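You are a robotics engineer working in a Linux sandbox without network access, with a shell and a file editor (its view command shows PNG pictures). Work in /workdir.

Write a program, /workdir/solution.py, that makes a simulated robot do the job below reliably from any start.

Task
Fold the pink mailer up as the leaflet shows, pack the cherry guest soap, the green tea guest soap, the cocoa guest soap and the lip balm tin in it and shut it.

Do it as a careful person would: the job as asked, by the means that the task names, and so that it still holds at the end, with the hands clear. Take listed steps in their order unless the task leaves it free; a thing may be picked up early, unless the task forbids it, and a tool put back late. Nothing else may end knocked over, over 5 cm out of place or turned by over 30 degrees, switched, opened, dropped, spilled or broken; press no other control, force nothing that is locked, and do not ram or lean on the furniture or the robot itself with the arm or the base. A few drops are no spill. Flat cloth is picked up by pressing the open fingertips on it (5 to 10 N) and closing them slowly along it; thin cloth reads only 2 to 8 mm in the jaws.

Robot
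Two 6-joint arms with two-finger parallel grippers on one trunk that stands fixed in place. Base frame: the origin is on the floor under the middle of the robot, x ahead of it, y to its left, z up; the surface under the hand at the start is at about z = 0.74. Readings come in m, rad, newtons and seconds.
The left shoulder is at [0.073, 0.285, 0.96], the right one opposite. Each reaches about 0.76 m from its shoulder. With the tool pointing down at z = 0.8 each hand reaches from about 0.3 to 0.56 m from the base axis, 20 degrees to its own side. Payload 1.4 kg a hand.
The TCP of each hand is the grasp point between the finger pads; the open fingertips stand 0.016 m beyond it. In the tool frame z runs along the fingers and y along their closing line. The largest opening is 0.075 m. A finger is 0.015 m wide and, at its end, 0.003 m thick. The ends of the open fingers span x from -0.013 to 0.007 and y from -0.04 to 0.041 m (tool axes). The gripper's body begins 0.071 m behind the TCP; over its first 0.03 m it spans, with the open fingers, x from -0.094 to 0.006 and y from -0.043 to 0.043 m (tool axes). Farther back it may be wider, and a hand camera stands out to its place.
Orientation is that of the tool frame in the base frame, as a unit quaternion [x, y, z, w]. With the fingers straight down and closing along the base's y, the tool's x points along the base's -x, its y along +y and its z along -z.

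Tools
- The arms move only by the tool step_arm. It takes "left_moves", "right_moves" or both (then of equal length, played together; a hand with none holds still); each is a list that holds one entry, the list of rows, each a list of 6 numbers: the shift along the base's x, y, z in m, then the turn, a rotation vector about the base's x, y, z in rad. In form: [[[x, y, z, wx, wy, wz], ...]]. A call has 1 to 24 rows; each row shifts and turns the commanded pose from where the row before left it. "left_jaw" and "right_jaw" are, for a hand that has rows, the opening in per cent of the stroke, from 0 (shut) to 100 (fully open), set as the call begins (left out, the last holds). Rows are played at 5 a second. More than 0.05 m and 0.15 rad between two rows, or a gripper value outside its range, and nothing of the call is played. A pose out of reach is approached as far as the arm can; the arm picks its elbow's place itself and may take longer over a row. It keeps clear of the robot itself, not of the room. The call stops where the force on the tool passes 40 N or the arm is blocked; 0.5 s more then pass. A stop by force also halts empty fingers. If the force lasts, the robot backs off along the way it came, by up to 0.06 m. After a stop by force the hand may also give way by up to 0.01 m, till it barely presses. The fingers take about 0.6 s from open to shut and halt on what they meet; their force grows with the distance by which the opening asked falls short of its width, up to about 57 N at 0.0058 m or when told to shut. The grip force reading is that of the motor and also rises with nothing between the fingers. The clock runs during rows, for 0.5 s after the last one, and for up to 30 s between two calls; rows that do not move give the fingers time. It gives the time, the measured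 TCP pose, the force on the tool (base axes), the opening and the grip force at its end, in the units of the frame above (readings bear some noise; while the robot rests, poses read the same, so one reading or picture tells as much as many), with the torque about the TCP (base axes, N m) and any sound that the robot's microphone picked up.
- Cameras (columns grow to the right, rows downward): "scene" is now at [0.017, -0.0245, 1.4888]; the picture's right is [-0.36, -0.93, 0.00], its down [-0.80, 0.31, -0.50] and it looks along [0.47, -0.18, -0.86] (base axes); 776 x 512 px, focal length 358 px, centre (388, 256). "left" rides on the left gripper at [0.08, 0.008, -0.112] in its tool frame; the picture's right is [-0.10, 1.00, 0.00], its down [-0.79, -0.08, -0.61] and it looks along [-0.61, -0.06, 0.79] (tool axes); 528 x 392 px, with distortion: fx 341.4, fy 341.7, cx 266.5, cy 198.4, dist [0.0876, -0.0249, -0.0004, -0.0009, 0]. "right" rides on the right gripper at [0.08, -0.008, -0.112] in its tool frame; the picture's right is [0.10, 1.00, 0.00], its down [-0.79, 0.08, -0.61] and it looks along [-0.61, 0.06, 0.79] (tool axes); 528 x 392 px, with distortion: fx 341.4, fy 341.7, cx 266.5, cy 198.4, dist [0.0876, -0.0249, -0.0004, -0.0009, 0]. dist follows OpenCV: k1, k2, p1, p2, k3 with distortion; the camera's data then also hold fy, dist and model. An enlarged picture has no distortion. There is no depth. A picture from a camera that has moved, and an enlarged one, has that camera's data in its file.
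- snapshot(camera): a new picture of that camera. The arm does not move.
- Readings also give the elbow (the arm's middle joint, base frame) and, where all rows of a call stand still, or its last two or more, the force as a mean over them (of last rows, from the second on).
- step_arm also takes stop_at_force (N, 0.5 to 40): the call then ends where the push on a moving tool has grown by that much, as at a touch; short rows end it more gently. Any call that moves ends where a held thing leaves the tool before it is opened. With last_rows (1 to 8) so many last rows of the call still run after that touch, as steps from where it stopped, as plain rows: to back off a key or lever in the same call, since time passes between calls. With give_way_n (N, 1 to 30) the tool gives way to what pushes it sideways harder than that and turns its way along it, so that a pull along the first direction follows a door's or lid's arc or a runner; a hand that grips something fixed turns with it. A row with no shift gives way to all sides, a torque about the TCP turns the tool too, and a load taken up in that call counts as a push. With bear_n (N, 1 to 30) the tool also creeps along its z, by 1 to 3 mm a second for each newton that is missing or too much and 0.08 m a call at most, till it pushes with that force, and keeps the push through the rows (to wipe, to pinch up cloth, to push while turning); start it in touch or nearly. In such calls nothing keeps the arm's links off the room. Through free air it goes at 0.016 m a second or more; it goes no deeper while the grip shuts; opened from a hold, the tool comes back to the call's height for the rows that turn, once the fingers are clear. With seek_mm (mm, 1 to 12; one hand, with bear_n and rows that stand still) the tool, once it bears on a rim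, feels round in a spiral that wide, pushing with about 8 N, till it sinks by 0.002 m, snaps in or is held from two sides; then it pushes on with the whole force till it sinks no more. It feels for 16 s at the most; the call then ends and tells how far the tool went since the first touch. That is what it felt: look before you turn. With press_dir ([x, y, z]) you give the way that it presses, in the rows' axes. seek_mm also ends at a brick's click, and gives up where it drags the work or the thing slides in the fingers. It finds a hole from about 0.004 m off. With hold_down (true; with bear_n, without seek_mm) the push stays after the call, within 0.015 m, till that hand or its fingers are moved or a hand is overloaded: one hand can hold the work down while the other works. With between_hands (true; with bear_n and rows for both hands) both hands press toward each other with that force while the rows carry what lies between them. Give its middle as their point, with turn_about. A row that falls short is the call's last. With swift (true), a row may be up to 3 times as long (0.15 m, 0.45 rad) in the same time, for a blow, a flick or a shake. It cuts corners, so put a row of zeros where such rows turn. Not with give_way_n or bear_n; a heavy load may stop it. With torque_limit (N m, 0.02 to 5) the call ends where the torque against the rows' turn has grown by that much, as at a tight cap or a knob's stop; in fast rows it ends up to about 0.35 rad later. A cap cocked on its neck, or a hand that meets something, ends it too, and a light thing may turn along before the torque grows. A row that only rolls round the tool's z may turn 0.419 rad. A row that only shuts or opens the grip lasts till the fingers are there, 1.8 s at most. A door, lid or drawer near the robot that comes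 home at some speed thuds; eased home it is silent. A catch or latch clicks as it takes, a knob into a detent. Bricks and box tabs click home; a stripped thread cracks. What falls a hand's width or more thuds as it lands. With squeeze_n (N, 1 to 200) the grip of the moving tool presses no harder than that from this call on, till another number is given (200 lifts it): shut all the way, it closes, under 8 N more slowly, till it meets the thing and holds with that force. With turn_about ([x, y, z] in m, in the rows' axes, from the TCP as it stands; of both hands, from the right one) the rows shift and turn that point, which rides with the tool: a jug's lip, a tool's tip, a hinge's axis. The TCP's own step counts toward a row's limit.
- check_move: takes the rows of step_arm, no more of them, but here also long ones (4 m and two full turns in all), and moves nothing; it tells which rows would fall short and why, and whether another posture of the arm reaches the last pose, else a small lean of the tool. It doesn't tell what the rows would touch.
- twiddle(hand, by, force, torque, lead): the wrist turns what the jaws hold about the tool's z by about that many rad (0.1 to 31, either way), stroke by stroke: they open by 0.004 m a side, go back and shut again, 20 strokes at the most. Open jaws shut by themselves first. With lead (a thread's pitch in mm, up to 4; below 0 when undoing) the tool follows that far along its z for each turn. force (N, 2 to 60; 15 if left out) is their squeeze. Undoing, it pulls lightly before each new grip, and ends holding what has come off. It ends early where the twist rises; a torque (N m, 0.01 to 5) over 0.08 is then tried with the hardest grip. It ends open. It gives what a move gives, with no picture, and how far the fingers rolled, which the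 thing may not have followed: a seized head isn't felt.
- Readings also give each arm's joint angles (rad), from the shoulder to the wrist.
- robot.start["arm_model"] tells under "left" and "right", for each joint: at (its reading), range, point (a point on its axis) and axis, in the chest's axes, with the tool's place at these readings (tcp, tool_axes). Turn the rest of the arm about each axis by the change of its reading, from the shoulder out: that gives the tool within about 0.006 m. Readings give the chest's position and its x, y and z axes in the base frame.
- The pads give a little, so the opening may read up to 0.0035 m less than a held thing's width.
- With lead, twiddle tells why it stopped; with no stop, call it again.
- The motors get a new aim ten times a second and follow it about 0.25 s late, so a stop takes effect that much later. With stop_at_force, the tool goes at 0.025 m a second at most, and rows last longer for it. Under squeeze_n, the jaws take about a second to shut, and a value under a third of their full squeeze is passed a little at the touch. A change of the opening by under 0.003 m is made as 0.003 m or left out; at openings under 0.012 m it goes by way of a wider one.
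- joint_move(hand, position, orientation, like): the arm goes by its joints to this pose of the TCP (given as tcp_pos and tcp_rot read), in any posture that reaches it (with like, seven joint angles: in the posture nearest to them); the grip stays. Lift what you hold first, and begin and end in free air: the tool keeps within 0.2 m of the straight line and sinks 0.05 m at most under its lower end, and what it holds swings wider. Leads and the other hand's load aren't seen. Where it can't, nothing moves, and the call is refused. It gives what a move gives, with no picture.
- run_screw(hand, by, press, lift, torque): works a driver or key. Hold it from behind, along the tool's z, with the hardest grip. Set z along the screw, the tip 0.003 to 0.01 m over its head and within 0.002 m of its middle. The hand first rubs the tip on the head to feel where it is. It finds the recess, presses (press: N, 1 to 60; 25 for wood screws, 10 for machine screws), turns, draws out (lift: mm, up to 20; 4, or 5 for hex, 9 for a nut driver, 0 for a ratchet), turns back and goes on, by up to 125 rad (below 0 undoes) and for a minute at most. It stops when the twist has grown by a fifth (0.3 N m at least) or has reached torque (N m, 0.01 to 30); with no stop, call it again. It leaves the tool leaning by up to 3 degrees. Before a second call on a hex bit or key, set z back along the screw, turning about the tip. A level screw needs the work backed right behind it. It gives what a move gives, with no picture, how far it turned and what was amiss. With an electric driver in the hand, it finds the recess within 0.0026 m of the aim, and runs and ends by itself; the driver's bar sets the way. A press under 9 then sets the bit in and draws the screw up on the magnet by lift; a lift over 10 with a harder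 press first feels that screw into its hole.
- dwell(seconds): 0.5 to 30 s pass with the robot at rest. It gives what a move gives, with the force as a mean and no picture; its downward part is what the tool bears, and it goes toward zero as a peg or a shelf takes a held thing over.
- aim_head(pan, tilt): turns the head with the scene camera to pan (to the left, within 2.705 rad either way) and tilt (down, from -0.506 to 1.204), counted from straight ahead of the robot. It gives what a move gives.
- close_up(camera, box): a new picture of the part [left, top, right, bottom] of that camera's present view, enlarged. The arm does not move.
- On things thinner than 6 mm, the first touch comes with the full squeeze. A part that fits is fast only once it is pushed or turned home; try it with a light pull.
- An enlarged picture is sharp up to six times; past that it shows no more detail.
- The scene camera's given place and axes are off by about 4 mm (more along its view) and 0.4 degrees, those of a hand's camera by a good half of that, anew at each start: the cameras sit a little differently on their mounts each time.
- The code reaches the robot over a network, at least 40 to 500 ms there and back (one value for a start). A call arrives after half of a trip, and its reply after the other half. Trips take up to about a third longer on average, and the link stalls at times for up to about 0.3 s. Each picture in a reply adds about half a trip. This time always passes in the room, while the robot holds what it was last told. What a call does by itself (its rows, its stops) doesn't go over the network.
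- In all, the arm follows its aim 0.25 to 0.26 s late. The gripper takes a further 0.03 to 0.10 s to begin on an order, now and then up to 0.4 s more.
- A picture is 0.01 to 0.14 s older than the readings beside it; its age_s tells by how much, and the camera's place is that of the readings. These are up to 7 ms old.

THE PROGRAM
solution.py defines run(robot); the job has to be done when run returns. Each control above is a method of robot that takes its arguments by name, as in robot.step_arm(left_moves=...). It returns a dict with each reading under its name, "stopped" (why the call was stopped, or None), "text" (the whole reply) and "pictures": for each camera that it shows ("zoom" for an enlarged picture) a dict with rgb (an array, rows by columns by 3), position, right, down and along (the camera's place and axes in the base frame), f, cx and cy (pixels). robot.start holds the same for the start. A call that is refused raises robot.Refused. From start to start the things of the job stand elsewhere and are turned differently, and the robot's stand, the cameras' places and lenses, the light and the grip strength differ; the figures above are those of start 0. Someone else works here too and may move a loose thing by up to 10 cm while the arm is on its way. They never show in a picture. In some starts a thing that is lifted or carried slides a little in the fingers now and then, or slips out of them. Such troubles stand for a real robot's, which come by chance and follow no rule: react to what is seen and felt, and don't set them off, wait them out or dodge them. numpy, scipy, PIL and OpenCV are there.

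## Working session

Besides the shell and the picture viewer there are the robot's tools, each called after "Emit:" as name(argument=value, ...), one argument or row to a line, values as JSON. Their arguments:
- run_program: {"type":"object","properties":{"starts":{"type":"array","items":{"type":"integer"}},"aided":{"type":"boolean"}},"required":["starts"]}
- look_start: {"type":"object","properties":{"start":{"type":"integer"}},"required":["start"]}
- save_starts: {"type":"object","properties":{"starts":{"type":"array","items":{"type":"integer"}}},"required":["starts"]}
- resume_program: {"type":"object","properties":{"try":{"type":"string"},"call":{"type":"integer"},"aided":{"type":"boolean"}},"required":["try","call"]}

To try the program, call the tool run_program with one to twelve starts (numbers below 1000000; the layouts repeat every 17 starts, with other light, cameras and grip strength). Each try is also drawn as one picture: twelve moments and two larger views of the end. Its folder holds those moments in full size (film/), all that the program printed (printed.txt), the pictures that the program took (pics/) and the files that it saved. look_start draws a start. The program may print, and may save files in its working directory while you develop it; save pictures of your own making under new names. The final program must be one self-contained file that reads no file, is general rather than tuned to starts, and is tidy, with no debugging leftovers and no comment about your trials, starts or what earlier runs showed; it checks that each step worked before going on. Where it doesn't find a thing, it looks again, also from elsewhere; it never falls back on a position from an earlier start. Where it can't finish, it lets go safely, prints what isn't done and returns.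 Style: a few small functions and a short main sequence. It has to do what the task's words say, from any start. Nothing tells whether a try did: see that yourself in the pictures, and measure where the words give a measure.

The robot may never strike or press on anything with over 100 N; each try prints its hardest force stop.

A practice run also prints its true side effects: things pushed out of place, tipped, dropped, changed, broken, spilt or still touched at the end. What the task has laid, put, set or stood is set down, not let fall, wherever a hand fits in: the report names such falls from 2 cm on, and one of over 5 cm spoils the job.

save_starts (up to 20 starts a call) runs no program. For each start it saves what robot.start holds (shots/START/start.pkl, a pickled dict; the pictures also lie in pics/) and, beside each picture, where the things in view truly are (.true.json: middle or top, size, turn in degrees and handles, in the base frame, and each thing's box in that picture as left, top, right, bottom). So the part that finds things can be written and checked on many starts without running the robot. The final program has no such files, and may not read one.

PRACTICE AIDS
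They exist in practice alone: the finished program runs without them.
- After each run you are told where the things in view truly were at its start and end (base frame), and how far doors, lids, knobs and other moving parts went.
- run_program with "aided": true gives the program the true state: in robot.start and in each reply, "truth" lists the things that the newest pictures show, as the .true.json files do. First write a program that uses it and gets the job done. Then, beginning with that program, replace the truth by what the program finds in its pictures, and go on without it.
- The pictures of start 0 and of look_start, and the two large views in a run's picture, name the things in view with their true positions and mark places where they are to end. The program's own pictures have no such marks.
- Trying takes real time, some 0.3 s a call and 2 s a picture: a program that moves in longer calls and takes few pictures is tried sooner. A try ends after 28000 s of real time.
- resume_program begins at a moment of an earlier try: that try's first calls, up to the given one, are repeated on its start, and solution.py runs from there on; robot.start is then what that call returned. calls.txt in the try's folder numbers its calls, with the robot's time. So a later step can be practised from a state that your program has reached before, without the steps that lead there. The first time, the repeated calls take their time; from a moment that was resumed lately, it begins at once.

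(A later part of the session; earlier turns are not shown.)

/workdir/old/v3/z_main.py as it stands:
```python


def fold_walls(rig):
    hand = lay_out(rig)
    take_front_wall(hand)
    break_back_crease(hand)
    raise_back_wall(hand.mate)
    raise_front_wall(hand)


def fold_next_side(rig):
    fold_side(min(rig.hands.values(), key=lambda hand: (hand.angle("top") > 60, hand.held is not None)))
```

```bash
cd /workdir && cat src/j_goods.py src/k_lid.py src/z_main.py dev.py
```

```text
# The goods: their place on the box's floor, and their colour and its spread as red, blue and light of a view.
TIN = "lip balm tin"
SLOTS = {"cherry soap": (29, 50), "green tea soap": (-20, 8), "cocoa soap": (29, -50), TIN: (-22, -57)}
COLOURS = {"cherry soap": [(0.47, 0.14, -0.1), (0.11, 0.15, 0.8)], "green tea soap": [(-0.14, -0.51, 0.1), (0.25, 0.25, 0.9)],
           "cocoa soap": [(0.34, -0.21, -0.6), (0.13, 0.1, 0.55)], TIN: [(0.76, 0.22, -0.6), (0.3, 0.22, 0.6)]}
BAND = [(0.06, -0.05, 0.3), (0.14, 0.14, 0.65)]
BOARD, THICK = 8, 18
PLAN = grid(np.arange(150, 800, 2.5), np.arange(-750, 750, 2.5), [TABLE + THICK]).reshape(260, 600, 3)


def likeness(view, colour):
    d = sum(((image - middle) / spread) ** 2 for image, middle, spread in zip((view.red, view.blue, view.light), *colour))
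    return 1 / (1 + d * d)


def stencils(name, yaw):
    """Weights around a thing's middle, seen from above, for its own colour and for that of a soap's band."""
    u, v, _ = abs(grid(np.arange(-20, 21), np.arange(-20, 21), [0]).reshape(41, 41, 3) * 2.5 @ rot(Z, yaw)).transpose(2, 0, 1)
    r = np.hypot(u, v) - 16 if name == TIN else np.maximum(u - 31, v - 21)
    inside = ramp(r, 1.2, -1.2)
    ring, own, band = (np.float32(m / m.sum()) for m in (ramp(r, 2, 5) * (r < 11), inside * ramp(u, 12, 15), inside * ramp(u, 15, 12)))
    return [np.float32(inside / inside.sum()) - 2 * ring] if name == TIN else [own - ring, band - 0.7 * ring - 0.5 * own]


def spot(name, views, level):
    """Where the pictures show this thing best, if it lies so high above the table: the middle of its underside, and a score."""
    sums = np.zeros((3, *PLAN.shape[:2]), np.float32)
    for view in views:
        points = apply(inv(view.C), PLAN + level * Z)
        weight = view.sample(view.free, points) * (points[..., 2] > 60) * (view.f * (view.C[2, 3] - TABLE) / norm(points) ** 2) ** 2
        sums += weight * [view.sample(image, points) for image in (likeness(view, COLOURS[name]), likeness(view, BAND), view.free)]
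    images, yaws = sums[:2] / (sums[2] + 0.01), [0] if name == TIN else range(0, 180, 6)
    scores = np.array([[cv2.filter2D(image, -1, k) for image, k in zip(images, stencils(name, yaw))] for yaw in yaws])
    scores = 1.5 * scores[:, 0] if name == TIN else scores.min(1) + 0.3 * scores.max(1)
    k, i, j = np.unravel_index(scores.argmax(), scores.shape)
    return pose(PLAN[i, j] + (level - THICK) * Z, rot(Z, yaws[k])), scores.max()


def in_box(rig, T):
    return (abs((inv(rig.M) @ T)[:2, 3]) < [55, 88]).all()


def sight(rig, name, view):
    """Notes the thing's place if the view shows it: on its board, on the bare table or in the box."""
    T, score = spot(name, [view], BOARD)
    around = apply(inv(view.C) @ T, [[rot(Z, a) @ [37, 0, -4] for a in range(0, 360, 20)]])
    level = CARD if in_box(rig, T) else 0 if view.sample(view.wood, around).mean() > 0.4 else BOARD
    if level != BOARD:
        T, score = spot(name, [view], level)
    if score > 0.42:
        rig.goods[name] = T
    return score > 0.42


def find(rig, name):
    """Looks for the thing where it was seen last, then all over the table."""
    last, tried = rig.goods[name][:3, 3], []
    for target in (last, last, *sorted(grid([330, 480], [-440, -220, 0, 220, 440], [TABLE]), key=lambda p: norm(p - last))):
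        hand = rig.hands["left" if target[1] > rig.M[1, 3] / 2 else "right"]
        if sight(rig, name, view_from(hand, target, avoid=tried)):
            return
        tried = [hand.q]
    raise Trouble(f"the {name} is not found")


def pack_keys(hand, name):
    """Keys to hover before the thing, take it, lift it, hold it over its slot and lay it there; and their cost.
    The jaws close across a soap, and in the box from front to back."""
    rig = hand.rig
    yaw, pitch, way, lean = np.radians(grid(range(0, 360, 20 if name == TIN else 180), range(-20, 41, 5), (-90, 90), range(0, 25, 6)).T)
    grip = pose(5 * Z, turns(1, -pitch) @ DOWN)
    taken = Key(hand.local(rig.goods[name] @ pose(ZERO, turns(2, yaw)) @ grip), ZERO, ZERO, ZERO, 70, {})
    slot = pose([*SLOTS[name], CARD] + np.outer(18 * np.sin(lean), Z), turns(1, -lean) @ turns(2, way))
    laid = Key(hand.local(rig.M @ slot @ grip), ZERO, ZERO, ZERO, 42, {})
    cost = 4 * lean + abs(pitch - 0.1) + 0.3 * norm(hand.posture(backed(taken, 55).T) - hand.q)
    return hand.choose([backed(taken, 55), taken, backed(taken, up=85), backed(laid, up=90), laid], cost, mates=())[::2]


def pick(hand, name, width):
    """Takes and lifts the thing after a close look; returns the key that lays it in its slot as it is held."""
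    for attempt in range(4):
        hover, taken, lifted, _, laid = pack_keys(hand, name)[0]
        if attempt and norm((hand.posture(hover.T) - hand.aim) * WEIGHTS) < 0.4:
            break
        hand.travel(hand.posture(hover.T), hover.jaw)
        require(attempt < 3 and sight(hand.rig, name, look(hand.rig, hand)), f"the {name} is not where it was")
    hand.do(backed(taken, 24), keep=0.5, step=20)
    hand.do(taken, keep=1, step=10)
    hand.go(jaw=0, rest=5, squeeze_n=15)
    require(abs(hand.opening - width) < 3.5, f"the {name} is not gripped")
    laid = laid._replace(T=laid.T @ pose((inv(taken.T) @ hand.place())[:3, 3] * [1, 0, 1]), jaw=None)
    hand.fetched = hand.command(lifted), hand.command(taken)
    hand.do(lifted, keep=1)
    return laid


def pack(rig, name):
    hand, width = min(rig.hands.values(), key=lambda hand: pack_keys(hand, name)[1]), 37 if name == TIN else 41.5
    laid = pick(hand, name, width)
    arrive(hand, backed(laid, up=90))
    for up, keep in ((35, 0.5), (10, 1)):
        require(abs(hand.opening - width) < 5, f"the {name} has slipped out")
        hand.do(backed(laid, up=up), keep=keep, step=20)
    hand.do(laid._replace(force=-2 * Z), keep=1, step=5)
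    hand.go(jaw=width + 9, rest=2)
    hand.fetched, rig.goods[name] = None, rig.M @ pose([*SLOTS[name], CARD])
    hand.do(backed(laid, 35), backed(laid, 35, 70), keep=0.7)
    hand.idle = True
    if not sight(rig, name, look(rig, hand)):
        find(rig, name)
    require(in_box(rig, rig.goods[name]), f"the {name} is not in the box")


def put_back(hand):
    """Sets what the hand still carries down where it was taken."""
    above, down = hand.fetched
    if hand.opening > 30:
        hand.travel(above)
        hand.go(down, step=12)
    hand.fetched = None


def pack_goods(rig):
    for name in SLOTS:
        if name not in rig.packed:
            find(rig, name)
            if not in_box(rig, rig.goods[name]):
                pack(rig, name)
            rig.packed.append(name)


TUCK_GRIPS = grid([283], [-25, 0, 25], range(170, 241, 10), [1, -1])
TUCK_GRIPS = pinch(TUCK_GRIPS[:, :2], *TUCK_GRIPS[:, 2:].T)
TUCK_FOLD = [dict(tuck=tuck, lid=lid) for tuck, lid in ((8, 0), (35, 2), (60, 3), (85, 3))]


def hold_tuck(hand, states):
    """Takes the tuck from above and presses the box down through the upright lid."""
    if hand.held != "tuck":
        take(hand, "tuck", TUCK_GRIPS, states)
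    hand.bear(carry(hand, -9 * Z, **states[0]))
    hand.expect(**states[0])


def fold_wing(hand):
    first = hand.angle("wing")
    push_round(hand, "wing", [(angle, 189, 91.4 + out, push, off, 0) for angle, out, push, off in (
        (first, 44, 0, 10), (first + 22, 44, 2.5, 0), (max(55, first + 30), 44, 2.5, 0), (max(88, first + 40), 44, 2.5, 0),
        (122, 42, 2, 0), (154, 40, 2, 0))], 4)
    inspect(hand, wing=20)
    require(hand.angle("wing") > 75, f"the {hand.name} wing does not stay in")


def fold_tuck(hand):
    """Bends the tuck forward and holds it so that its crease sets."""
    hand.bearing = None
    hand.do(*[carry(hand, [1.5, 0, -6], -130 * Y, 32 * Z, **state) for state in TUCK_FOLD[1:]], step=20, rest=12)
    hand.do(carry(hand, tuck=50, lid=0), step=20)
    hand.expect(tuck=50, lid=0)
    let_go(hand)


def vee(lid, tuck, pitch, along, more, down):
    """One finger behind the lid and one on the tuck, this far along it: they squeeze the two to a wedge and carry it."""
    def way(angle):
        return rot(-Y, angle) @ Z

    top, out = np.array([64, 0, 64.8]) + 123.7 * way(lid), along * way(lid + tuck) + 1.5 * way(lid + tuck - 90)
    across = way(90 + pitch)
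    jaw = max((out @ way(lid + 90) + 1.5) / (across @ way(lid + 90)), out @ across + 1.5) + more
    return key(top + out - across * jaw / 2, tilt(-90, pitch), [-0.3 * down * (lid > 5), 0, -down], jaw=jaw, lid=lid, tuck=tuck)


def closing_keys():
    """The tuck is bent far back so that its edge passes inside the front wall, and let out again as the lid comes down."""
    return [vee(*row) for row in ((0, 52, 22, 40, 10, 0), (0, 90, 20, 38, 8, 2), (5, 120, 20, 38, 0, 2), (14, 145, 20, 36, 0, 3),
                                  (22, 163, 22, 34, 0, 4), (35, 163, 33, 34, 0, 5), (48, 160, 42, 34, 0, 4), (58, 140, 38, 32, 0, 3),
                                  (66, 125, 30, 26, 0, 3), (75, 112, 20, 22, 0, 3))]


def pressing_keys():
    return [key((u, 0, z), tilt(-90, 8), -down * Z, 30 * Y, jaw=60, lid=85, tuck=92)
            for u, z, down in ((-30, 95, 0), (-36, 80, 3), (-36, 66, 6), (-36, 66, 14))]


def shut_lid(hand):
    first, *keys = closing_keys()
    arrive(hand, backed(first, 22)._replace(jaw=42))
    hand.do(first, step=12, squeeze_n=200)
    for k in keys + pressing_keys():
        hand.do(k, jaw=k.jaw, step=12, rest=1)
    hand.expect(lid=88, tuck=90, wing=90)
    hand.mate.expect(wing=90)
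    hand.withdraw(up=70)
    inspect(hand, lid=20)
    require(hand.angle("lid") > 84, "the lid does not stay shut")


def lid_cost(hand):
    return worry(np.min([hand.room(hand.posture(k.T), k.jaw, mates=()) for k in closing_keys()], 0))


def end_jobs(closer):
    """What both hands do at the folded box, and what this one does to shut it."""
    def at_tuck(hand, state, v, heading):
        return hand, Key(hand.panel("tuck", **state) @ pinch((283, v), heading, -1), ZERO, ZERO, ZERO, 3, {})

    return [(hand, key((29, 50, z), tilt(-90, 20, 0))) for hand in (closer, closer.mate) for z in (8, 100)] + \
           [at_tuck(closer, state, 0, 195) for state in TUCK_FOLD[::3]] + [at_tuck(closer.mate, TUCK_FOLD[0], 25, 225)] + \
           [(closer, k) for k in closing_keys()[::4]]


def close_box(rig):
    closer = min(rig.hands.values(), key=lid_cost)
    for hand in (closer, closer.mate):
        if hand.angle("wing") < 75:
            if hand.held:
                let_go(hand)
            hand.park()
            hold_tuck(hand.mate, TUCK_FOLD if hand.mate is closer else TUCK_FOLD[:1])
            fold_wing(hand)
    if closer.mate.held:
        let_go(closer.mate)
    closer.mate.park()
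    if closer.angle("tuck") < 35:
        hold_tuck(closer, TUCK_FOLD)
        fold_tuck(closer)
    shut_lid(closer)


def find_things(rig):
    views = survey(rig)
    rig.goods = {name: spot(name, views, BOARD)[0] for name in SLOTS}


def hold_front(rig):
    """Gets a hand to hold the front wall: from above if it stands, else by prying it off the table."""
    if rig.angles.get("front", 0) > 38:
        hand = min(rig.hands.values(), key=lambda hand: worry(hand.room(hand.posture(held_key(hand).T), 3, mates=())))
        take(hand, "front", FRONT_GRIPS, ({}, dict(front=90)))
    else:
        hand = lay_out(rig)
        take_front_wall(hand)
        break_back_crease(hand)
    return hand


def stand_walls(rig):
    hand = next((hand for hand in rig.hands.values() if hand.held), None) or hold_front(rig)
    if hand.angle("back") < 55:
        raise_back_wall(hand.mate)
    raise_front_wall(hand)
    hold_box(hand, prop_jobs, back=10)
    fold_ears(hand.mate)
    prop_walls(hand.mate)


def set_box(hand):
    """Slides the folded box to where it is packed and shut best, lets go and sees that it holds together."""
    rig = hand.rig
    places = [best_place(rig, [*end_jobs(closer), (hand, carry(hand))], together=False) for closer in rig.hands.values()]
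    hand.mate.park()
    shift(hand, min(places, key=lambda place: place[1])[0])
    let_go(hand)
    inspect(hand, left_outer=12, right_outer=12)
    for hand in rig.hands.values():
        hand.locked = hand.angle("outer") > 78
    require(hand.locked and hand.mate.locked, "a side wall has come open")


def fold_box(rig):
    hands = list(rig.hands.values())
    if not any(hand.locked or hand.held == "base" for hand in hands):
        stand_walls(rig)
    for hand in sorted(hands, key=lambda hand: bool(hand.held)):
        if not hand.locked:
            if not hand.mate.held:
                take_side(hand.mate)
            if hand.held:
                let_go(hand)
            fold_side(hand)
    for hand in hands:
        if hand.held:
            set_box(hand)


def clear_hands(rig, keep_hold):
    """Brings the hands to rest; but one that holds the box well may go on holding it."""
    for hand in sorted(rig.hands.values(), key=lambda hand: bool(hand.held)):
        try:
            if hand.fetched:
                put_back(hand)
            if hand.held:
                press_down(hand, step=15)
            if not (keep_hold and hand.held and hand.opening > 0.8):
                if not hand.idle:
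                    let_go(hand)
                hand.park()
        except Trouble as trouble:
            print(f"The {hand.name} hand is not clear: {trouble}.")


def take_stock(rig):
    """Looks at how the mailer stands now, with every crease in doubt that is neither held nor locked."""
    loose = {"back": 25, "lid": 25, "tuck": 25, "left_wing": 25, "right_wing": 25}
    for hand in rig.hands.values():
        if not hand.locked:
            loose.update({hand.own(name): 30 for name in ("outer", "top", "inner", "front_ear", "back_ear")})
    if any(hand.locked or hand.held == "base" for hand in rig.hands.values()):
        del loose["back"]
    elif not any(hand.held for hand in rig.hands.values()):
        loose = {"front": 30, **loose}
    rig.angles.update(lift=0, swing=0, roll=0)
    inspect(next(hand for hand in rig.hands.values() if not hand.held), **loose)


def attempt(rig, step):
    """Tries a step until it has worked, each time from what is seen anew. Tells whether it has."""
    for count in range(5):
        try:
            if count and rig.goods:
                take_stock(rig)
            step(rig)
            return True
        except Trouble as trouble:
            print(f"Trouble: {trouble}.")
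            clear_hands(rig, keep_hold=count < 3)
    return False


def run(robot):
    rig = Rig(robot)
    steps = [(find_things, "finding the mailer"), (fold_box, "folding it"), (pack_goods, "packing it"), (close_box, "shutting it")]
    while steps and attempt(rig, steps[0][0]):
        steps.pop(0)
    clear_hands(rig, keep_hold=False)
    print("Not done: " + ", ".join(what for _, what in steps) + "." if steps else "The mailer is folded, packed and shut.")
import glob,pickle,os,copy,time,sys,traceback,inspect as _ins
for _f in sorted(glob.glob('/workdir/src/*.py')): exec(compile(open(_f).read(),_f,'exec'))
np.set_printoptions(precision=1,suppress=True,linewidth=220)
SN={'front':'F','back':'B','lid':'L','tuck':'T'}
for _h in SIDE:
    for _a,_b in (('outer','o'),('top','t'),('inner','i'),('front_ear','fe'),('back_ear','be'),('wing','w')): SN[f'{_h}_{_a}']=_h[0]+_b
def tname(n):
    n=n[12:].replace(' wall','').replace('lid wing','wing'); return 'tuck' if 'tuck' in n else n.replace(' ','_')
def xyy(M): return np.array([M[0,3],M[1,3],azimuth(M[:3,0])])
def iv(v): return '['+' '.join(f'{x:.0f}' for x in v)+']'
class D: film=(); when=lambda who:True; log=sys.stdout; n=0; rig=None; seen={}; shown={}; mt=None; lastmt=None; items={}; t0=time.time(); gauge=np.zeros(3); states={}
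def P(*a): print(*a,file=D.log,flush=True)
def caller():
    fr=[f.name for f in traceback.extract_stack() if '/src/' in f.filename and f.name not in ('send','play','go','do','bear','<lambda>','<listcomp>')]
    return '/'.join(fr[-2:])
def truth(r):
    for t in r.get('truth') or []:
        if t['name']=='pink mailer': D.mt=(round(t['centre'][0]*1e3),round(t['centre'][1]*1e3),round(t['yaw']+90),round(t['tilt']))
        elif 'now' in t: D.seen[tname(t['name'])]=t['now']
        elif ('soap' in t['name'] or 'tin' in t['name'] or 'board' in t['name']) and 'centre' in t and 'goal' not in t['name']: D.items[t['name']]=(*np.round(np.array(t['centre'])*1e3),t['yaw']+90,t['tilt'])
def changes():
    c={k:v for k,v in D.seen.items() if abs(v-D.shown.get(k,0))>1.4}; D.shown.update(c)
    o=' '.join(f'{SN.get(k,k)}={v:.0f}' for k,v in c.items())
    if D.mt and (D.lastmt is None or max(abs(np.array(D.mt)-D.lastmt))>1): o+=f' M{iv(D.mt)}'; D.lastmt=D.mt
    for k,v in D.items.items():
        if k in D.shown and max(abs(np.array(v)-D.shown[k]))>3: o+=f' {k[:5]}{iv(v)}'; D.shown[k]=v
        D.shown.setdefault(k,v)
    return o
class Spy:
    def __init__(s,robot): s.robot,s.start,s.Refused=robot,robot.start,robot.Refused; truth(s.start)
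    def __getattr__(s,k):
        def f(**kw):
            D.n+=1; r=getattr(s.robot,k)(**kw); truth(r); return r
        return f
_send=Rig.send
def shot(s,cams=None):
    for cam in cams or D.film:
        if cam=='scene':
            first=s.robot.start['pictures']['scene']; p=apply(inv(s.scene)@s.M,grid([-130,260],[-230,230],[0,170])); px=p[:,:2]/p[:,2:]*first['f']+[first['cx'],first['cy']]
            size=np.array(first['rgb'].shape[1::-1]); box=[*np.clip(px.min(0),0,size-80),*np.clip(px.max(0),80,size)]
        else: box=[0,0,528,392]
        n=D.n; cv2.imwrite(f'f{n:03d}{cam[0]}.png',s.robot.close_up(camera=cam,box=[int(k) for k in box])['pictures']['zoom']['rgb'][...,::-1])
def send(s,aims,**kw):
    r=_send(s,aims,**kw); c=changes(); who=caller()
    if 'travel' in who and not c and not r: return r
    if r and 'left the tool' not in r:
        P('   STOPPED',*[f'{h.name[0]} q{iv(np.degrees(h.q))} aim{iv(np.degrees(p[-1]))}' for h,p in aims.items()],[k for k in s.reply if ' ' in k and len(k)>20])
        if 'reach' in r:
            h,p=next(iter(aims.items())); A,B=chain(h.name,np.array([h.q,p[-1]]))[6]@TCP
            P('   CHECK',s.robot.check_move(**{h.name+'_moves':[[(gap(A,B)/[1000,1000,1000,1,1,1]).tolist()]]})['text'][:400].replace('\n',' '))
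    o=f'{D.n} {who} '
    for i,h in enumerate(aims):
        F=(h.push()@(s.M@h.mirror)[:3,:3])
        if i==0 or h.bearing is None: o+=f"{h.name[0]}{iv(h.place()[:3,3])}P{iv(F)}"+(f"w{h.opening:.1f}/{h.squeeze:.0f} " if 1<h.opening<72 else ' ')
    P(o+c+(f' STOP {r[:200]}' if r else '')+(f" [{s.reply['heard']}]" if s.reply.get('heard') else ''))
    lag=max(abs(h.aim-h.q).max() for h in s.hands.values())
    if lag>0.16: P(f'   LAG {lag:.2f}')
    if D.film and D.when(who): shot(s)
    return r
Rig.send=send
_track=track
def track(rig,views,loose={}):
    global fit
    f0=fit; res=[]
    def spyfit(*a): r=f0(*a); res.append(f'{r[2]}/{r[3]:.2f}'); return r
    fit=spyfit; before=xyy(rig.M)
    try: ok=_track(rig,views,loose)
    finally: fit=f0
    err=xyy(rig.M)-np.array(D.mt[:3])-D.gauge if D.mt else 0
    bad=' '.join(f'{SN[k]}{rig.angles.get(k,0):.0f}({v:.0f})' for k,v in D.seen.items() if abs(rig.angles.get(k,0)-v)>5 or k in loose)
    P(f'{D.n} track {"" if ok else "FAIL"}',*res,'moved',iv(xyy(rig.M)-before),'err',err,bad,changes())
    pickle.dump((before,rig.M,rig.angles,dict(D.seen),D.mt,D.gauge,loose,[(v.picture,v.C,v.balls) for v in views]),open(f'track{D.n:03d}.pkl','wb'))
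    return ok
_choose=Hand.choose
def ways(h,k):
    R=k.T[:3,:3]; return f"{np.degrees(np.arccos(-R[2,2])):.0f}>{azimuth(R[:,2]):.0f}"
def choose(s,keys,cost=0,**kw):
    r=_choose(s,keys,cost,**kw); m=np.min([s.room(s.posture(k.T),k.jaw,k.state,**kw) for k in r[0]],0)
    P(f'   choose {s.name[0]} {caller()} {r[2]:.1f}',ways(s,r[0][0]),iv(m)); return r
Hand.choose=choose
_sweep=sweep
def sweep(h,stages,*a,**kw):
    ks=_sweep(h,stages,*a,**kw); P('   sweep',h.name[0],*[ways(h,k) for k in ks],iv(np.min([h.room(h.posture(k.T),k.jaw,k.state,**kw) for k in ks],0))); return ks
_best=best_place
def best_place(rig,jobs,*a,**kw):
    M,c=_best(rig,jobs,*a,**kw)
    P('   place',jobs[0][0].name[0],iv(xyy(rig.M)),'->',iv(xyy(M)),f'{c:.1f}',*[iv(np.min([h.room(h.posture(k.T,M),k.jaw,mates=()) for g,k in jobs if g is h],0)[:4]) for h in dict(jobs)],f'rim {rig.ground.gap(apply(M,MAILER.edges(panels(np.eye(4),rig.angles))[0])).min():.0f}'); return M,c
def snapshot(rig):
    return copy.deepcopy(({k:v for k,v in vars(rig).items() if k not in ('robot','reply','hands','ground')},vars(rig.ground),{n:{k:v for k,v in vars(h).items() if k not in ('rig','radii')} for n,h in rig.hands.items()},D.gauge))
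def restore(rig,st):
    st[0].setdefault('goods',{})
    vars(rig).update(st[0]); vars(rig.ground).update(st[1]); D.gauge=st[3]
    for n,h in rig.hands.items(): vars(h).update(st[2][n]); h.read(rig.reply); h.aim=h.aim
def mark(rig,name):
    D.states[D.n]=snapshot(rig); pickle.dump(D.states,open('states.pkl','wb')); P(f'=== {D.n} {name} t={rig.reply["clock"]:.0f} real={time.time()-D.t0:.0f}')
def marked(name):
    f=globals()[name]
    def g(a,*b,**kw):
        rig=a if isinstance(a,Rig) else a.rig; mark(rig,name+('' if a is rig else ' '+a.name)); return f(a,*b,**kw)
    globals()[name]=g
_survey=survey
def survey(rig):
    log=D.log; D.log=open('survey.txt','a')
    try: views=_survey(rig); pickle.dump((rig.M,D.items,[(v.picture,v.C,v.balls) for v in views]),open("survey.pkl","wb"))
    finally: D.log=log
    D.gauge=xyy(rig.M)-D.mt[:3] if D.mt else D.gauge; P('gauge',D.gauge,'edge',rig.ground.edge)
    cv2.imwrite('ground.png',np.uint8(np.clip(np.dstack([rig.ground.distances[0]*4+40*(rig.ground.distances[0]>0),rig.ground.distances[1]*4+40*(rig.ground.distances[1]>0),rig.ground.seen[0]*20]),0,255))[::-1,::-1]); return views
for _n in 'survey lay_out take_front_wall break_back_crease raise_back_wall raise_front_wall hold_box fold_ear prop_walls raise_flap roll_over lock set_box take_stock pack fold_wing fold_tuck shut_lid'.split():
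    if _n in globals(): marked(_n)
_run=run
def print(*a,file=None,flush=False):
    import builtins
    if file is None and D.log is not sys.stdout:
        e=sys.exc_info()[1]; P('RETRY',*a,' '.join(f.name for f in traceback.extract_tb(e.__traceback__) if '/src/' in f.filename) if e else '')
        if e: mark(D.rig,'TROUBLE'); shot(D.rig,['scene'])
        D.troubles=getattr(D,'troubles',0)+1
        if D.troubles>getattr(D,'most',3): raise RuntimeError('too many troubles')
    builtins.print(*a,file=file,flush=flush)
def whole(rig,first=0):
    steps=[find_things,fold_box,pack_goods,close_box][first:]
    while steps and attempt(rig,steps[0]): steps.pop(0)
    clear_hands(rig,False); P('LEFT',[s.__name__ for s in steps],{k:round(v) for k,v in D.seen.items()})
def session(robot,steps,resume=None):
    D.log=open('log.txt','w'); spy=Spy(robot)
    if resume:
        f=f'/workdir/runs/{resume[0]}/start.pkl'
        spy.start={**robot.start,'pictures':pickle.load(open(f if os.path.exists(f) else f'/workdir/shots/{resume[0].split("start")[1]}/start.pkl','rb'))['pictures']}
    pickle.dump(spy.start,open('start.pkl','wb')); rig=D.rig=Rig(spy)
    if resume: D.n=resume[1]; restore(rig,pickle.load(open(f'/workdir/runs/{resume[0]}/states.pkl','rb'))[resume[1]])
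    try:
        steps(rig); mark(rig,'END')
    except Exception as e:
        P('FAILED',repr(e),'' if isinstance(e,Trouble) else traceback.format_exc()[-900:],' '.join(f.name for f in traceback.extract_tb(e.__traceback__) if '/src/' in f.filename)); mark(rig,'FAILED')
```

```bash
cd /workdir && cat sum.sh mocksum.sh; sed -n '/=== 67 /,/TROUBLE/p' runs/141_start10/log.txt | cut -c1-220; echo; sed -n '/break_back_crease/,/fold_ear/p' runs/141_start13/log.txt | head -60 | cut -c1-200
```

```text
# summary of a run number: stops, failures and last lines
for d in runs/$1_start*; do echo "## $d: $(grep -c . $d/log.txt) lines, $(grep '^===' $d/log.txt | tail -1)"; grep -E 'STOP|FAIL|CHECK|RETRY' $d/log.txt | grep -v 'left the tool' | cut -c1-${2:-200}; done
python3 mock.py "$@" 2>&1 | python3 -c "
import sys,re
out=[]
for l in sys.stdin:
    if l.startswith('#####'): print(' '.join(out)); out=[l.strip()[6:]+':']; drags=0
    elif 'place' in l:
        m=re.search(r'place (.) (\[.*?\]) -> (\[.*?\]) (\S+)',l); out.append(f'{m[1]}{float(m[4]):.0f}')
    elif '!' in l: out.append(re.sub(r'\s+',' ',l.strip())[2:70])
    elif 'FAILED' in l or 'Error' in l or 'File' in l: out.append(l.strip()[:200])
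    elif ' sim ' in l: out.append(l.split()[1]+'s')
print(' '.join(out))
"
=== 67 break_back_crease left t=94 real=137
68 hold_front/break_back_crease l[7 40 149]P[-0 1 2]w2.2/54 F=2 B=67 M[508 -116 -24 68]
69 break_back_crease/withdraw r[102 24 59]P[0 -0 -0] F=5 B=57 L=5 M[518 -122 -24 63]
71 hold_front/break_back_crease l[-59 38 76]P[-3 -0 -1]w2.2/54 F=23 B=29 M[491 -107 -23 25]
72 hold_front/break_back_crease l[-84 41 22]P[-3 1 -2]w2.2/54 F=48 M[476 -98 -23 0]
=== 72 raise_back_wall right t=105 real=169
=== 72 hold_box left t=105 real=169
   place r [469 -97 -23] -> [469 -67 -35] 0.8 [15 219 45 99] [30 118 41 99] rim 38
73 hold_box/shift l[-84 78 23]P[-5 3 2]w2.2/54 F=46 M[470 -79 -36 0]
74 hold_box/press_down l[-84 34 20]P[-6 2 -3]w2.2/54 
   LAG 0.17
77 track  401/0.72 moved [-1 -9 -1] err [-0.3 -0.1  0.2] B28(28) 
   sweep r 80>-80 80>-100 70>-100 70>-120 60>-120 50>-120 40>-140 50>-140 50>-140 70>-120 [12 166 30 5 99]
78 arrive/travel r[179 159 94]P[-0 -0 1] L=-0
   LAG 0.17
80 track  334/0.79 moved [0 -0 -0] err [-0.2 -0.5  0. ]  
81 stand_walls/raise_back_wall l[-86 52 79]P[-4 1 3]w2.2/54 F=24 lo=6 lt=5 M[473 -76 -36 21]
82 stand_walls/raise_back_wall r[190 77 84]P[-2 1 -1] 
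83 stand_walls/raise_back_wall l[-89 45 22]P[4 -2 -8]w2.2/54 F=45 B=40 rw=3 lo=1 lt=1 M[475 -71 -35 0]
=== 83 raise_front_wall left t=118 real=211
84 raise_back_wall/raise_front_wall l[-63 45 32]P[-1 -0 -4]w2.2/54 F=90 L=2 M[478 -76 -36 0]
85 raise_back_wall/raise_front_wall l[-61 44 33]P[1 -1 -6]w2.2/55 
86 raise_back_wall/press_down l[-62 45 31]P[0 -1 -13]w2.2/54 
88 track  399/0.85 moved [8 3 1] err [-0.1 -0.  -0.2] B43(41) 
89 stand_walls/raise_back_wall r[158 92 60]P[-1 -1 -1] B=42
90 stand_walls/raise_back_wall r[126 85 98]P[-4 2 2] F=94 B=52 rw=1 M[478 -75 -36 4]
91 stand_walls/raise_back_wall r[91 78 101]P[-2 -1 -0] F=103 B=56 M[477 -74 -36 13]
92 stand_walls/raise_back_wall r[54 72 92]P[-2 -0 -0] F=122 B=44 M[469 -69 -36 32]
93 stand_walls/raise_back_wall r[35 77 86]P[-7 -5 -6] F=114 B=34 M[468 -62 -34 44]
94 stand_walls/raise_back_wall r[-2 65 48]P[-2 -1 -0] ro=2 F=99 B=30 M[467 -56 -34 49]
95 stand_walls/raise_back_wall r[-2 65 48]P[-2 -1 -0] 
96 stand_walls/raise_back_wall r[100 98 103]P[1 1 2] F=72 rw=-1 L=-1 M[482 -66 -34 23]
97 view_from/travel r[151 81 160]P[1 1 2] F=74 B=34 rw=2 M[492 -57 -31 25]
98 view_from/travel r[128 143 204]P[-0 2 1] F=50 B=22 M[495 -61 -32 0]
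99 view_from/travel r[3 67 244]P[0 1 0] ro=0
101 track  223/0.53 359/0.74 moved [17 15 4] err [-0.2 -0.2 -0. ] B21(22) 
RETRY Trouble: the back wall does not stay up. attempt fold_box stand_walls raise_back_wall require
=== 101 TROUBLE t=144 real=290

=== 99 break_back_crease left t=122 real=184
100 hold_front/break_back_crease l[8 44 147]P[1 0 1]w2.2/52 F=2 B=68 M[444 -149 -6 68]
101 break_back_crease/withdraw r[101 33 52]P[0 1 1] F=5 B=61 L=4 M[448 -150 -6 65]
102 park/travel r[-33 287 186]P[-0 -0 -1]  M[450 -150 -6 65]
104 hold_front/break_back_crease l[-66 41 74]P[0 -2 -5]w2.2/52 F=26 B=28 M[418 -148 -5 24]
105 hold_front/break_back_crease l[-83 45 22]P[-2 1 -2]w2.2/52 F=48 M[407 -145 -6 0]
=== 105 raise_back_wall right t=134 real=217
=== 105 hold_box left t=134 real=217
   place r [418 -149 -6] -> [433 -89 -42] 1.2 [14 160 49 99] [24 115 40 99] rim 39
106 hold_box/shift l[-34 144 22]P[-1 1 -1]w2.2/52  M[418 -89 -42 0]
107 hold_box/press_down l[-86 43 19]P[-2 -0 -8]w2.2/52 
   LAG 0.17
110 track  433/0.77 moved [-1 -2 -0] err [ 0.9  1.4 -0.4] B27(28) 
   sweep r 70>-100 70>-120 60>-120 70>-120 50>-140 50>-140 50>-140 40>-160 50>-140 50>-140 [17 188 14 5 99]
111 arrive/travel r[203 155 111]P[2 -2 0] L=-0
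   LAG 0.17
113 track  403/0.82 moved [-0 -2 0] err [ 0.6 -0.6 -0.3]  
114 stand_walls/raise_back_wall l[-87 55 80]P[-4 0 3]w2.2/52 lo=6 lt=4 li=4 F=23 M[421 -86 -41 22]
115 stand_walls/raise_back_wall r[190 77 87]P[-3 2 1] 
116 stand_walls/raise_back_wall l[-88 46 21]P[3 -1 -7]w2.2/53 lo=1 lt=1 F=45 rw=2 B=37 M[421 -85 -41 0]
=== 116 raise_front_wall left t=148 real=259
117 raise_back_wall/raise_front_wall l[-63 46 30]P[-2 1 -1]w2.2/52 li=1 F=89 B=39 M[425 -90 -41 0]
118 raise_back_wall/raise_front_wall l[-61 46 30]P[-0 -0 -4]w2.2/52 
119 raise_back_wall/press_down l[-62 46 29]P[-0 -0 -12]w2.2/52 
121 track  284/0.73 moved [8 -1 1] err [ 1.2 -1.1 -0.8] B40(39) 
122 stand_walls/raise_back_wall r[158 90 60]P[-1 -1 -1] B=40
123 stand_walls/raise_back_wall r[125 87 92]P[-2 -1 1] F=91 B=55 L=2 M[425 -90 -41 2]
124 stand_walls/raise_back_wall r[89 80 100]P[-3 1 1] B=73
125 stand_walls/raise_back_wall r[54 74 93]P[-3 -2 -1] B=95
126 stand_walls/raise_back_wall r[27 66 78]P[-4 -1 -1] F=71 B=114 M[425 -90 -41 0]
127 stand_walls/raise_back_wall r[0 65 57]P[-4 -1 -3] F=50 rbe=-4 B=137 L=4
128 stand_walls/raise_back_wall r[0 65 57]P[-4 -1 -3] 
129 stand_walls/raise_back_wall r[103 100 105]P[0 0 -0] rbe=-1 B=77 L=1
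134 track  301/0.90 moved [-1 1 -0] err [ 0.5  0.1 -0.9] B77(77) 
=== 134 raise_front_wall left t=172 real=334
135 stand_walls/raise_front_wall l[-65 43 30]P[-2 1 0]w2.2/52 F=89 M[427 -91 -42 0]
136 stand_walls/raise_front_wall l[-63 43 31]P[-0 0 -3]w2.2/52 
=== 136 hold_box left t=176 real=343
   place r [439 -93 -42] -> [364 -168 0] 3.0 [14 57 11 99] [43 87 61 99] rim 45
138 hold_box/shift l[-82 -110 30]P[-0 -1 -1]w2.2/52 B=68 L=-1 M[358 -160 1 0]
139 hold_box/press_down l[-59 49 29]P[-1 -0 -11]w2.2/52 
142 track  308/0.88 moved [8 4 -0] err [ 0.3 -0.5 -1. ] B68(68) 
=== 142 fold_ear right t=184 real=375
```

```bash
cd /workdir && for s in 0 2 5 3 8 13; do echo "## $s"; awk '/^=== .* roll_over/{p=1} /^=== .* (hold_box|set_box|TROUBLE)/{p=0} p' runs/141_start$s/log.txt | grep -v LAG | cut -c1-130 | sed 's/fold_side\///' | awk '/^===/{print;c=0;next} {c++; if(/lock|press|clamp|RETRY/ || c>=9) print}' | head -36; done
```

```text
## 0
=== 201 roll_over left t=292 real=686
210 roll_over l[44 94 23]P[1 2 -2]w33.3/1 li=57
211 roll_over l[45 101 25]P[1 0 -3]w8.9/24 lt=70 li=110 lo=90 M[381 -199 0 0]
=== 211 lock left t=304 real=717
212 lock/press l[43 100 23]P[1 1 -5]w8.6/24 
213 lock/press l[42 101 21]P[1 2 -7]w8.6/24 lt=71 li=109
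214 lock/press l[41 104 19]P[1 3 -9]w8.9/25 
215 lock/press l[41 105 18]P[1 3 -8]w8.9/25 lt=74 li=106
216 lock/press l[44 101 23]P[0 1 -5]w8.9/25 lt=78 li=102
RETRY Trouble: the tabs of the left wall do not click in. attempt fold_box fold_side lock require
=== 245 roll_over left t=350 real=854
254 roll_over l[42 95 23]P[1 -0 -0]w33.0/0 
255 roll_over l[44 101 22]P[0 -1 -1]w8.9/34  [click, click]
=== 255 lock left t=363 real=885
256 lock/press l[42 100 20]P[0 2 -3]w8.6/34 
257 lock/press l[41 101 19]P[1 2 -6]w8.6/33 
258 lock/press l[40 104 16]P[1 3 -7]w8.6/33 
259 lock/press l[40 104 16]P[1 3 -7]w8.6/34 
260 lock/press l[42 100 20]P[-0 1 -3]w8.9/34 lt=82 li=99
RETRY Trouble: the tabs of the left wall do not click in. attempt fold_box fold_side lock require
=== 289 roll_over left t=409 real=1016
298 roll_over l[43 93 24]P[-0 0 0]w33.0/0 
299 roll_over l[45 100 24]P[1 -1 -1]w8.9/33 
=== 299 lock left t=422 real=1047
300 lock/press l[44 101 22]P[-0 1 -4]w8.9/33 
301 lock/press l[44 102 20]P[0 2 -7]w8.9/32 
302 lock/press l[43 105 17]P[1 3 -9]w8.9/32 
303 lock/press l[43 105 17]P[1 3 -8]w8.9/33 
304 lock/press l[44 101 22]P[-0 1 -5]w8.9/32 
RETRY Trouble: the tabs of the left wall do not click in. attempt fold_box fold_side lock require
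=== 332 roll_over left t=467 real=1182
341 roll_over l[42 96 22]P[-0 -0 0]w33.0/0 
342 roll_over l[43 101 21]P[-1 -0 0]w8.9/34 lt=84
=== 342 lock left t=479 real=1212
343 lock/press l[41 101 19]P[0 1 -3]w8.6/34 
344 lock/press l[40 101 18]P[1 2 -6]w8.9/34 
## 2
=== 221 roll_over left t=355 real=787
230 roll_over l[42 94 23]P[-0 2 -2]w33.3/1 li=59
231 roll_over l[43 100 24]P[1 -0 -3]w9.0/25 lt=77 lo=90 li=104
=== 231 lock left t=370 real=827
232 lock/press l[41 99 23]P[-1 2 -4]w9.0/25 
233 lock/press l[41 101 21]P[-1 2 -8]w9.0/25 
234 lock/press l[40 101 20]P[1 2 -12]w9.0/26 
235 lock/press l[39 103 19]P[1 3 -11]w9.0/26 lt=78 li=102
236 lock/press l[43 100 23]P[1 0 -9]w9.0/25 
RETRY Trouble: the tabs of the left wall do not click in. attempt fold_box fold_side lock require
## 5
=== 233 roll_over left t=300 real=702
242 roll_over l[46 91 28]P[1 2 -3]w33.3/0 lt=58 li=94
243 roll_over l[46 101 26]P[1 -0 -4]w10.2/17 lo=90 li=120
=== 243 lock left t=313 real=736
244 lock/press l[44 100 25]P[1 1 -5]w9.0/10 lt=62 li=117
245 lock/press l[43 101 23]P[1 2 -8]w9.0/11 lt=65 li=115
246 lock/press l[41 103 20]P[1 2 -11]w9.0/11 lt=68 li=112
247 lock/press l[42 104 20]P[2 2 -11]w9.3/12 lt=73 li=108
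248 lock/press l[46 102 25]P[0 1 -6]w9.3/12 lt=77 li=103
RETRY Trouble: the tabs of the left wall do not click in. attempt fold_box fold_side lock require
=== 277 roll_over left t=354 real=861
286 roll_over l[42 94 23]P[1 -0 -1]w33.0/0 
287 roll_over l[43 100 23]P[2 -1 -3]w9.3/7 
=== 287 lock left t=366 real=894
288 lock/press l[42 99 22]P[0 1 -4]w9.3/8 lt=79 li=101
289 lock/press l[41 100 20]P[0 2 -8]w9.3/7 lt=82 li=98 [click, click]
290 lock/press l[47 97 26]P[0 0 0]w15.4/0 lt=89 li=91 STOP stopped in row 12 (left hand): the arm was blocked; the commanded pose 
291 lock/press l[44 99 21]P[1 1 -10]w15.4/0 
292 lock/press l[42 100 19]P[2 1 -14]w15.4/0 lt=91
293 lock l[45 98 24]P[0 -0 -1]w15.4/0 
294 clamp_side l[46 99 24]P[1 -1 -2]w8.6/53 
295 keep_hold/press_down l[43 100 20]P[1 0 -9]w8.6/53 
296 let_go/withdraw r[41 102 17]P[1 -0 -1]w2.2/53 
297 let_go/withdraw r[40 102 17]P[1 -0 -1]w40.0/0 rfe=82
298 let_go/withdraw r[33 104 82]P[-1 0 2]w40.0/0 
=== 316 roll_over right t=411 real=1026
325 roll_over r[44 92 25]P[1 2 -0]w33.6/1 ri=54
326 roll_over r[45 98 25]P[-1 2 1]w16.3/32 ro=90 ri=96 rt=74
RETRY Trouble: the right wall does not close. attempt fold_box fold_side roll_over require
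=== 356 roll_over right t=450 real=1147
365 roll_over r[56 77 40]P[1 1 -2]w43.8/0 ro=13 ri=57 rt=53 rbe=90
366 roll_over r[36 96 18]P[2 1 -3]w33.0/0 ro=16 ri=48 rt=46
367 roll_over r[37 99 18]P[2 0 -2]w7.7/0 ro=17 ri=46 rt=44 rbe=81 rfe=86
RETRY Trouble: the right wall does not close. attempt fold_box fold_side roll_over require
=== 397 roll_over right t=494 real=1282
406 roll_over r[40 93 23]P[1 1 -1]w33.0/0 ro=19
## 3
=== 218 roll_over left t=312 real=732
227 roll_over l[44 92 26]P[2 1 -3]w33.4/1 li=89 lt=65
228 roll_over l[46 101 24]P[2 -0 -4]w9.2/9 li=114 lo=90 M[417 -152 -3 0]
=== 228 lock left t=326 real=769
229 lock/press l[44 100 22]P[2 1 -6]w9.0/10 
230 lock/press l[44 101 22]P[2 1 -9]w9.2/9 li=111 lt=69
231 lock/press l[43 103 20]P[3 2 -12]w9.3/10 li=105 lt=75
232 lock/press l[44 104 19]P[2 2 -12]w9.5/11 li=100 lt=80 [click, click]
233 lock/press l[49 98 26]P[0 0 0]w15.4/0 li=89 lt=90 M[419 -153 -3 0] STOP stopped in row 5 (left hand): the arm was blocked; the
234 lock/press l[47 100 21]P[1 1 -10]w15.3/0 
235 lock/press l[50 98 26]P[0 0 0]w15.4/0  STOP stopped in row 8 (left hand): the arm was blocked; the commanded pose is now the m
236 lock/press l[47 99 21]P[1 1 -9]w15.3/0 
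237 lock/press l[47 100 21]P[1 1 -11]w15.3/0 
238 lock l[49 97 24]P[-0 0 -1]w15.3/0 
239 clamp_side l[49 99 24]P[-1 0 -0]w8.9/50 
240 keep_hold/press_down l[46 99 21]P[1 0 -10]w8.9/50 
241 let_go/withdraw r[43 104 17]P[-1 -0 0]w2.1/50 
242 let_go/withdraw r[42 103 17]P[-0 -0 -0]w40.0/1 rfe=82
243 let_go/withdraw r[35 104 82]P[-2 0 2]w40.0/0 
=== 261 roll_over right t=382 real=937
270 roll_over r[45 94 25]P[-0 2 -0]w33.3/0 ri=56
271 roll_over r[46 97 26]P[-2 2 1]w14.9/30 ro=90 rt=72 ri=99
RETRY Trouble: the right wall does not close. attempt fold_box fold_side roll_over require
=== 323 roll_over right t=457 real=1162
332 roll_over r[40 94 21]P[2 1 -2]w32.5/0 ro=9 rt=84 ri=90
333 roll_over r[40 90 21]P[3 1 -2]w7.3/1 rfe=90 ro=8 rt=82 ri=92 rbe=89
RETRY Trouble: the right wall does not close. attempt fold_box fold_side roll_over require
=== 377 roll_over right t=542 real=1436
386 roll_over r[40 92 22]P[1 1 -1]w33.0/0 ro=20
387 roll_over r[40 96 21]P[2 1 -2]w7.9/0 rfe=98 ro=27 rbe=99
RETRY Trouble: the right wall does not close. attempt fold_box fold_side roll_over require
## 8
=== 242 roll_over left t=326 real=743
251 roll_over l[44 92 25]P[1 1 -2]w33.4/1 li=56
252 roll_over l[46 101 26]P[1 -0 -2]w9.1/11 lt=75 li=105 M[365 -105 -4 0]
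=== 252 lock left t=339 real=778
253 lock/press l[45 100 24]P[-0 1 -5]w9.1/12 
254 lock/press l[44 102 21]P[1 2 -9]w9.1/11 lt=80 li=100
255 lock/press l[42 103 19]P[1 2 -12]w9.1/11  [click, click]
256 lock/press l[40 101 16]P[1 2 -14]w15.2/0 lt=91 li=88
257 lock l[47 100 24]P[0 -0 -1]w15.2/0 
258 clamp_side l[47 101 24]P[1 -0 -1]w8.7/52 
259 keep_hold/press_down l[43 100 21]P[1 1 -9]w8.7/52 
261 let_go/withdraw r[37 102 16]P[-2 0 1]w40.3/0 rfe=89 rbe=87
262 let_go/withdraw r[36 105 86]P[-5 0 5]w40.3/0 
=== 280 roll_over right t=376 real=890
289 roll_over r[42 93 23]P[-1 2 -0]w33.1/0 ri=57 ro=89
290 roll_over r[44 100 24]P[1 -0 -2]w9.1/8 ri=109 rt=72
=== 290 lock right t=389 real=925
291 lock/press r[43 99 22]P[-0 1 -5]w9.1/8 ri=106 rt=74
292 lock/press r[42 101 21]P[-2 1 -7]w9.1/9 ri=102 rt=78
293 lock/press r[41 102 19]P[-2 2 -9]w9.1/9 ri=100 rt=80 [click, click]
294 lock/press r[37 101 15]P[-1 1 -11]w15.2/0 ri=88 rt=91
295 lock r[45 100 22]P[-4 0 5]w15.2/0 
296 clamp_side r[45 100 22]P[-3 0 4]w8.7/52 
297 keep_hold/press_down r[43 101 20]P[-1 0 -8]w8.7/52 
299 let_go/withdraw l[43 100 24]P[0 -0 -1]w39.5/0 
300 let_go/withdraw l[41 102 92]P[-1 0 0]w39.5/0 
## 13
=== 218 roll_over left t=299 real=684
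227 roll_over l[41 95 20]P[1 1 -3]w33.3/1 li=63 lbe=90
228 roll_over l[43 101 22]P[2 -0 -3]w9.0/20 lt=70 li=110
=== 228 lock left t=311 real=716
229 lock/press l[41 101 21]P[1 1 -4]w8.8/21 lt=72 li=108
230 lock/press l[41 102 20]P[2 1 -8]w9.0/21 lt=79 li=101
231 lock/press l[39 103 18]P[2 2 -10]w9.0/22 lt=82 li=99 [click, click]
232 lock/press l[40 103 18]P[2 1 -15]w15.0/0 lt=91 li=88
233 lock l[44 99 22]P[1 -0 -1]w15.0/0 
234 clamp_side l[44 100 23]P[1 -0 -2]w8.8/52 
235 keep_hold/press_down l[43 102 21]P[0 0 -9]w8.8/52 
237 let_go/withdraw r[41 102 17]P[-1 0 0]w40.2/0 rfe=84
238 let_go/withdraw r[40 102 88]P[-5 1 5]w40.2/0 
=== 256 roll_over right t=347 real=822
265 roll_over r[44 93 25]P[-1 2 -2]w33.1/0 ri=56
266 roll_over r[45 100 26]P[0 0 -2]w9.3/5 ri=108 rt=72
=== 266 lock right t=359 real=854
267 lock/press r[45 100 24]P[-1 1 -5]w9.4/6 ri=100 rt=81 [click, click]
268 lock/press r[37 103 17]P[-1 1 -13]w15.4/0 ri=89 rt=90
269 lock r[46 100 27]P[-1 1 0]w15.4/0 
270 clamp_side r[46 100 27]P[-1 1 0]w8.6/52 
271 keep_hold/press_down r[45 101 26]P[-0 0 -9]w8.6/52 
```

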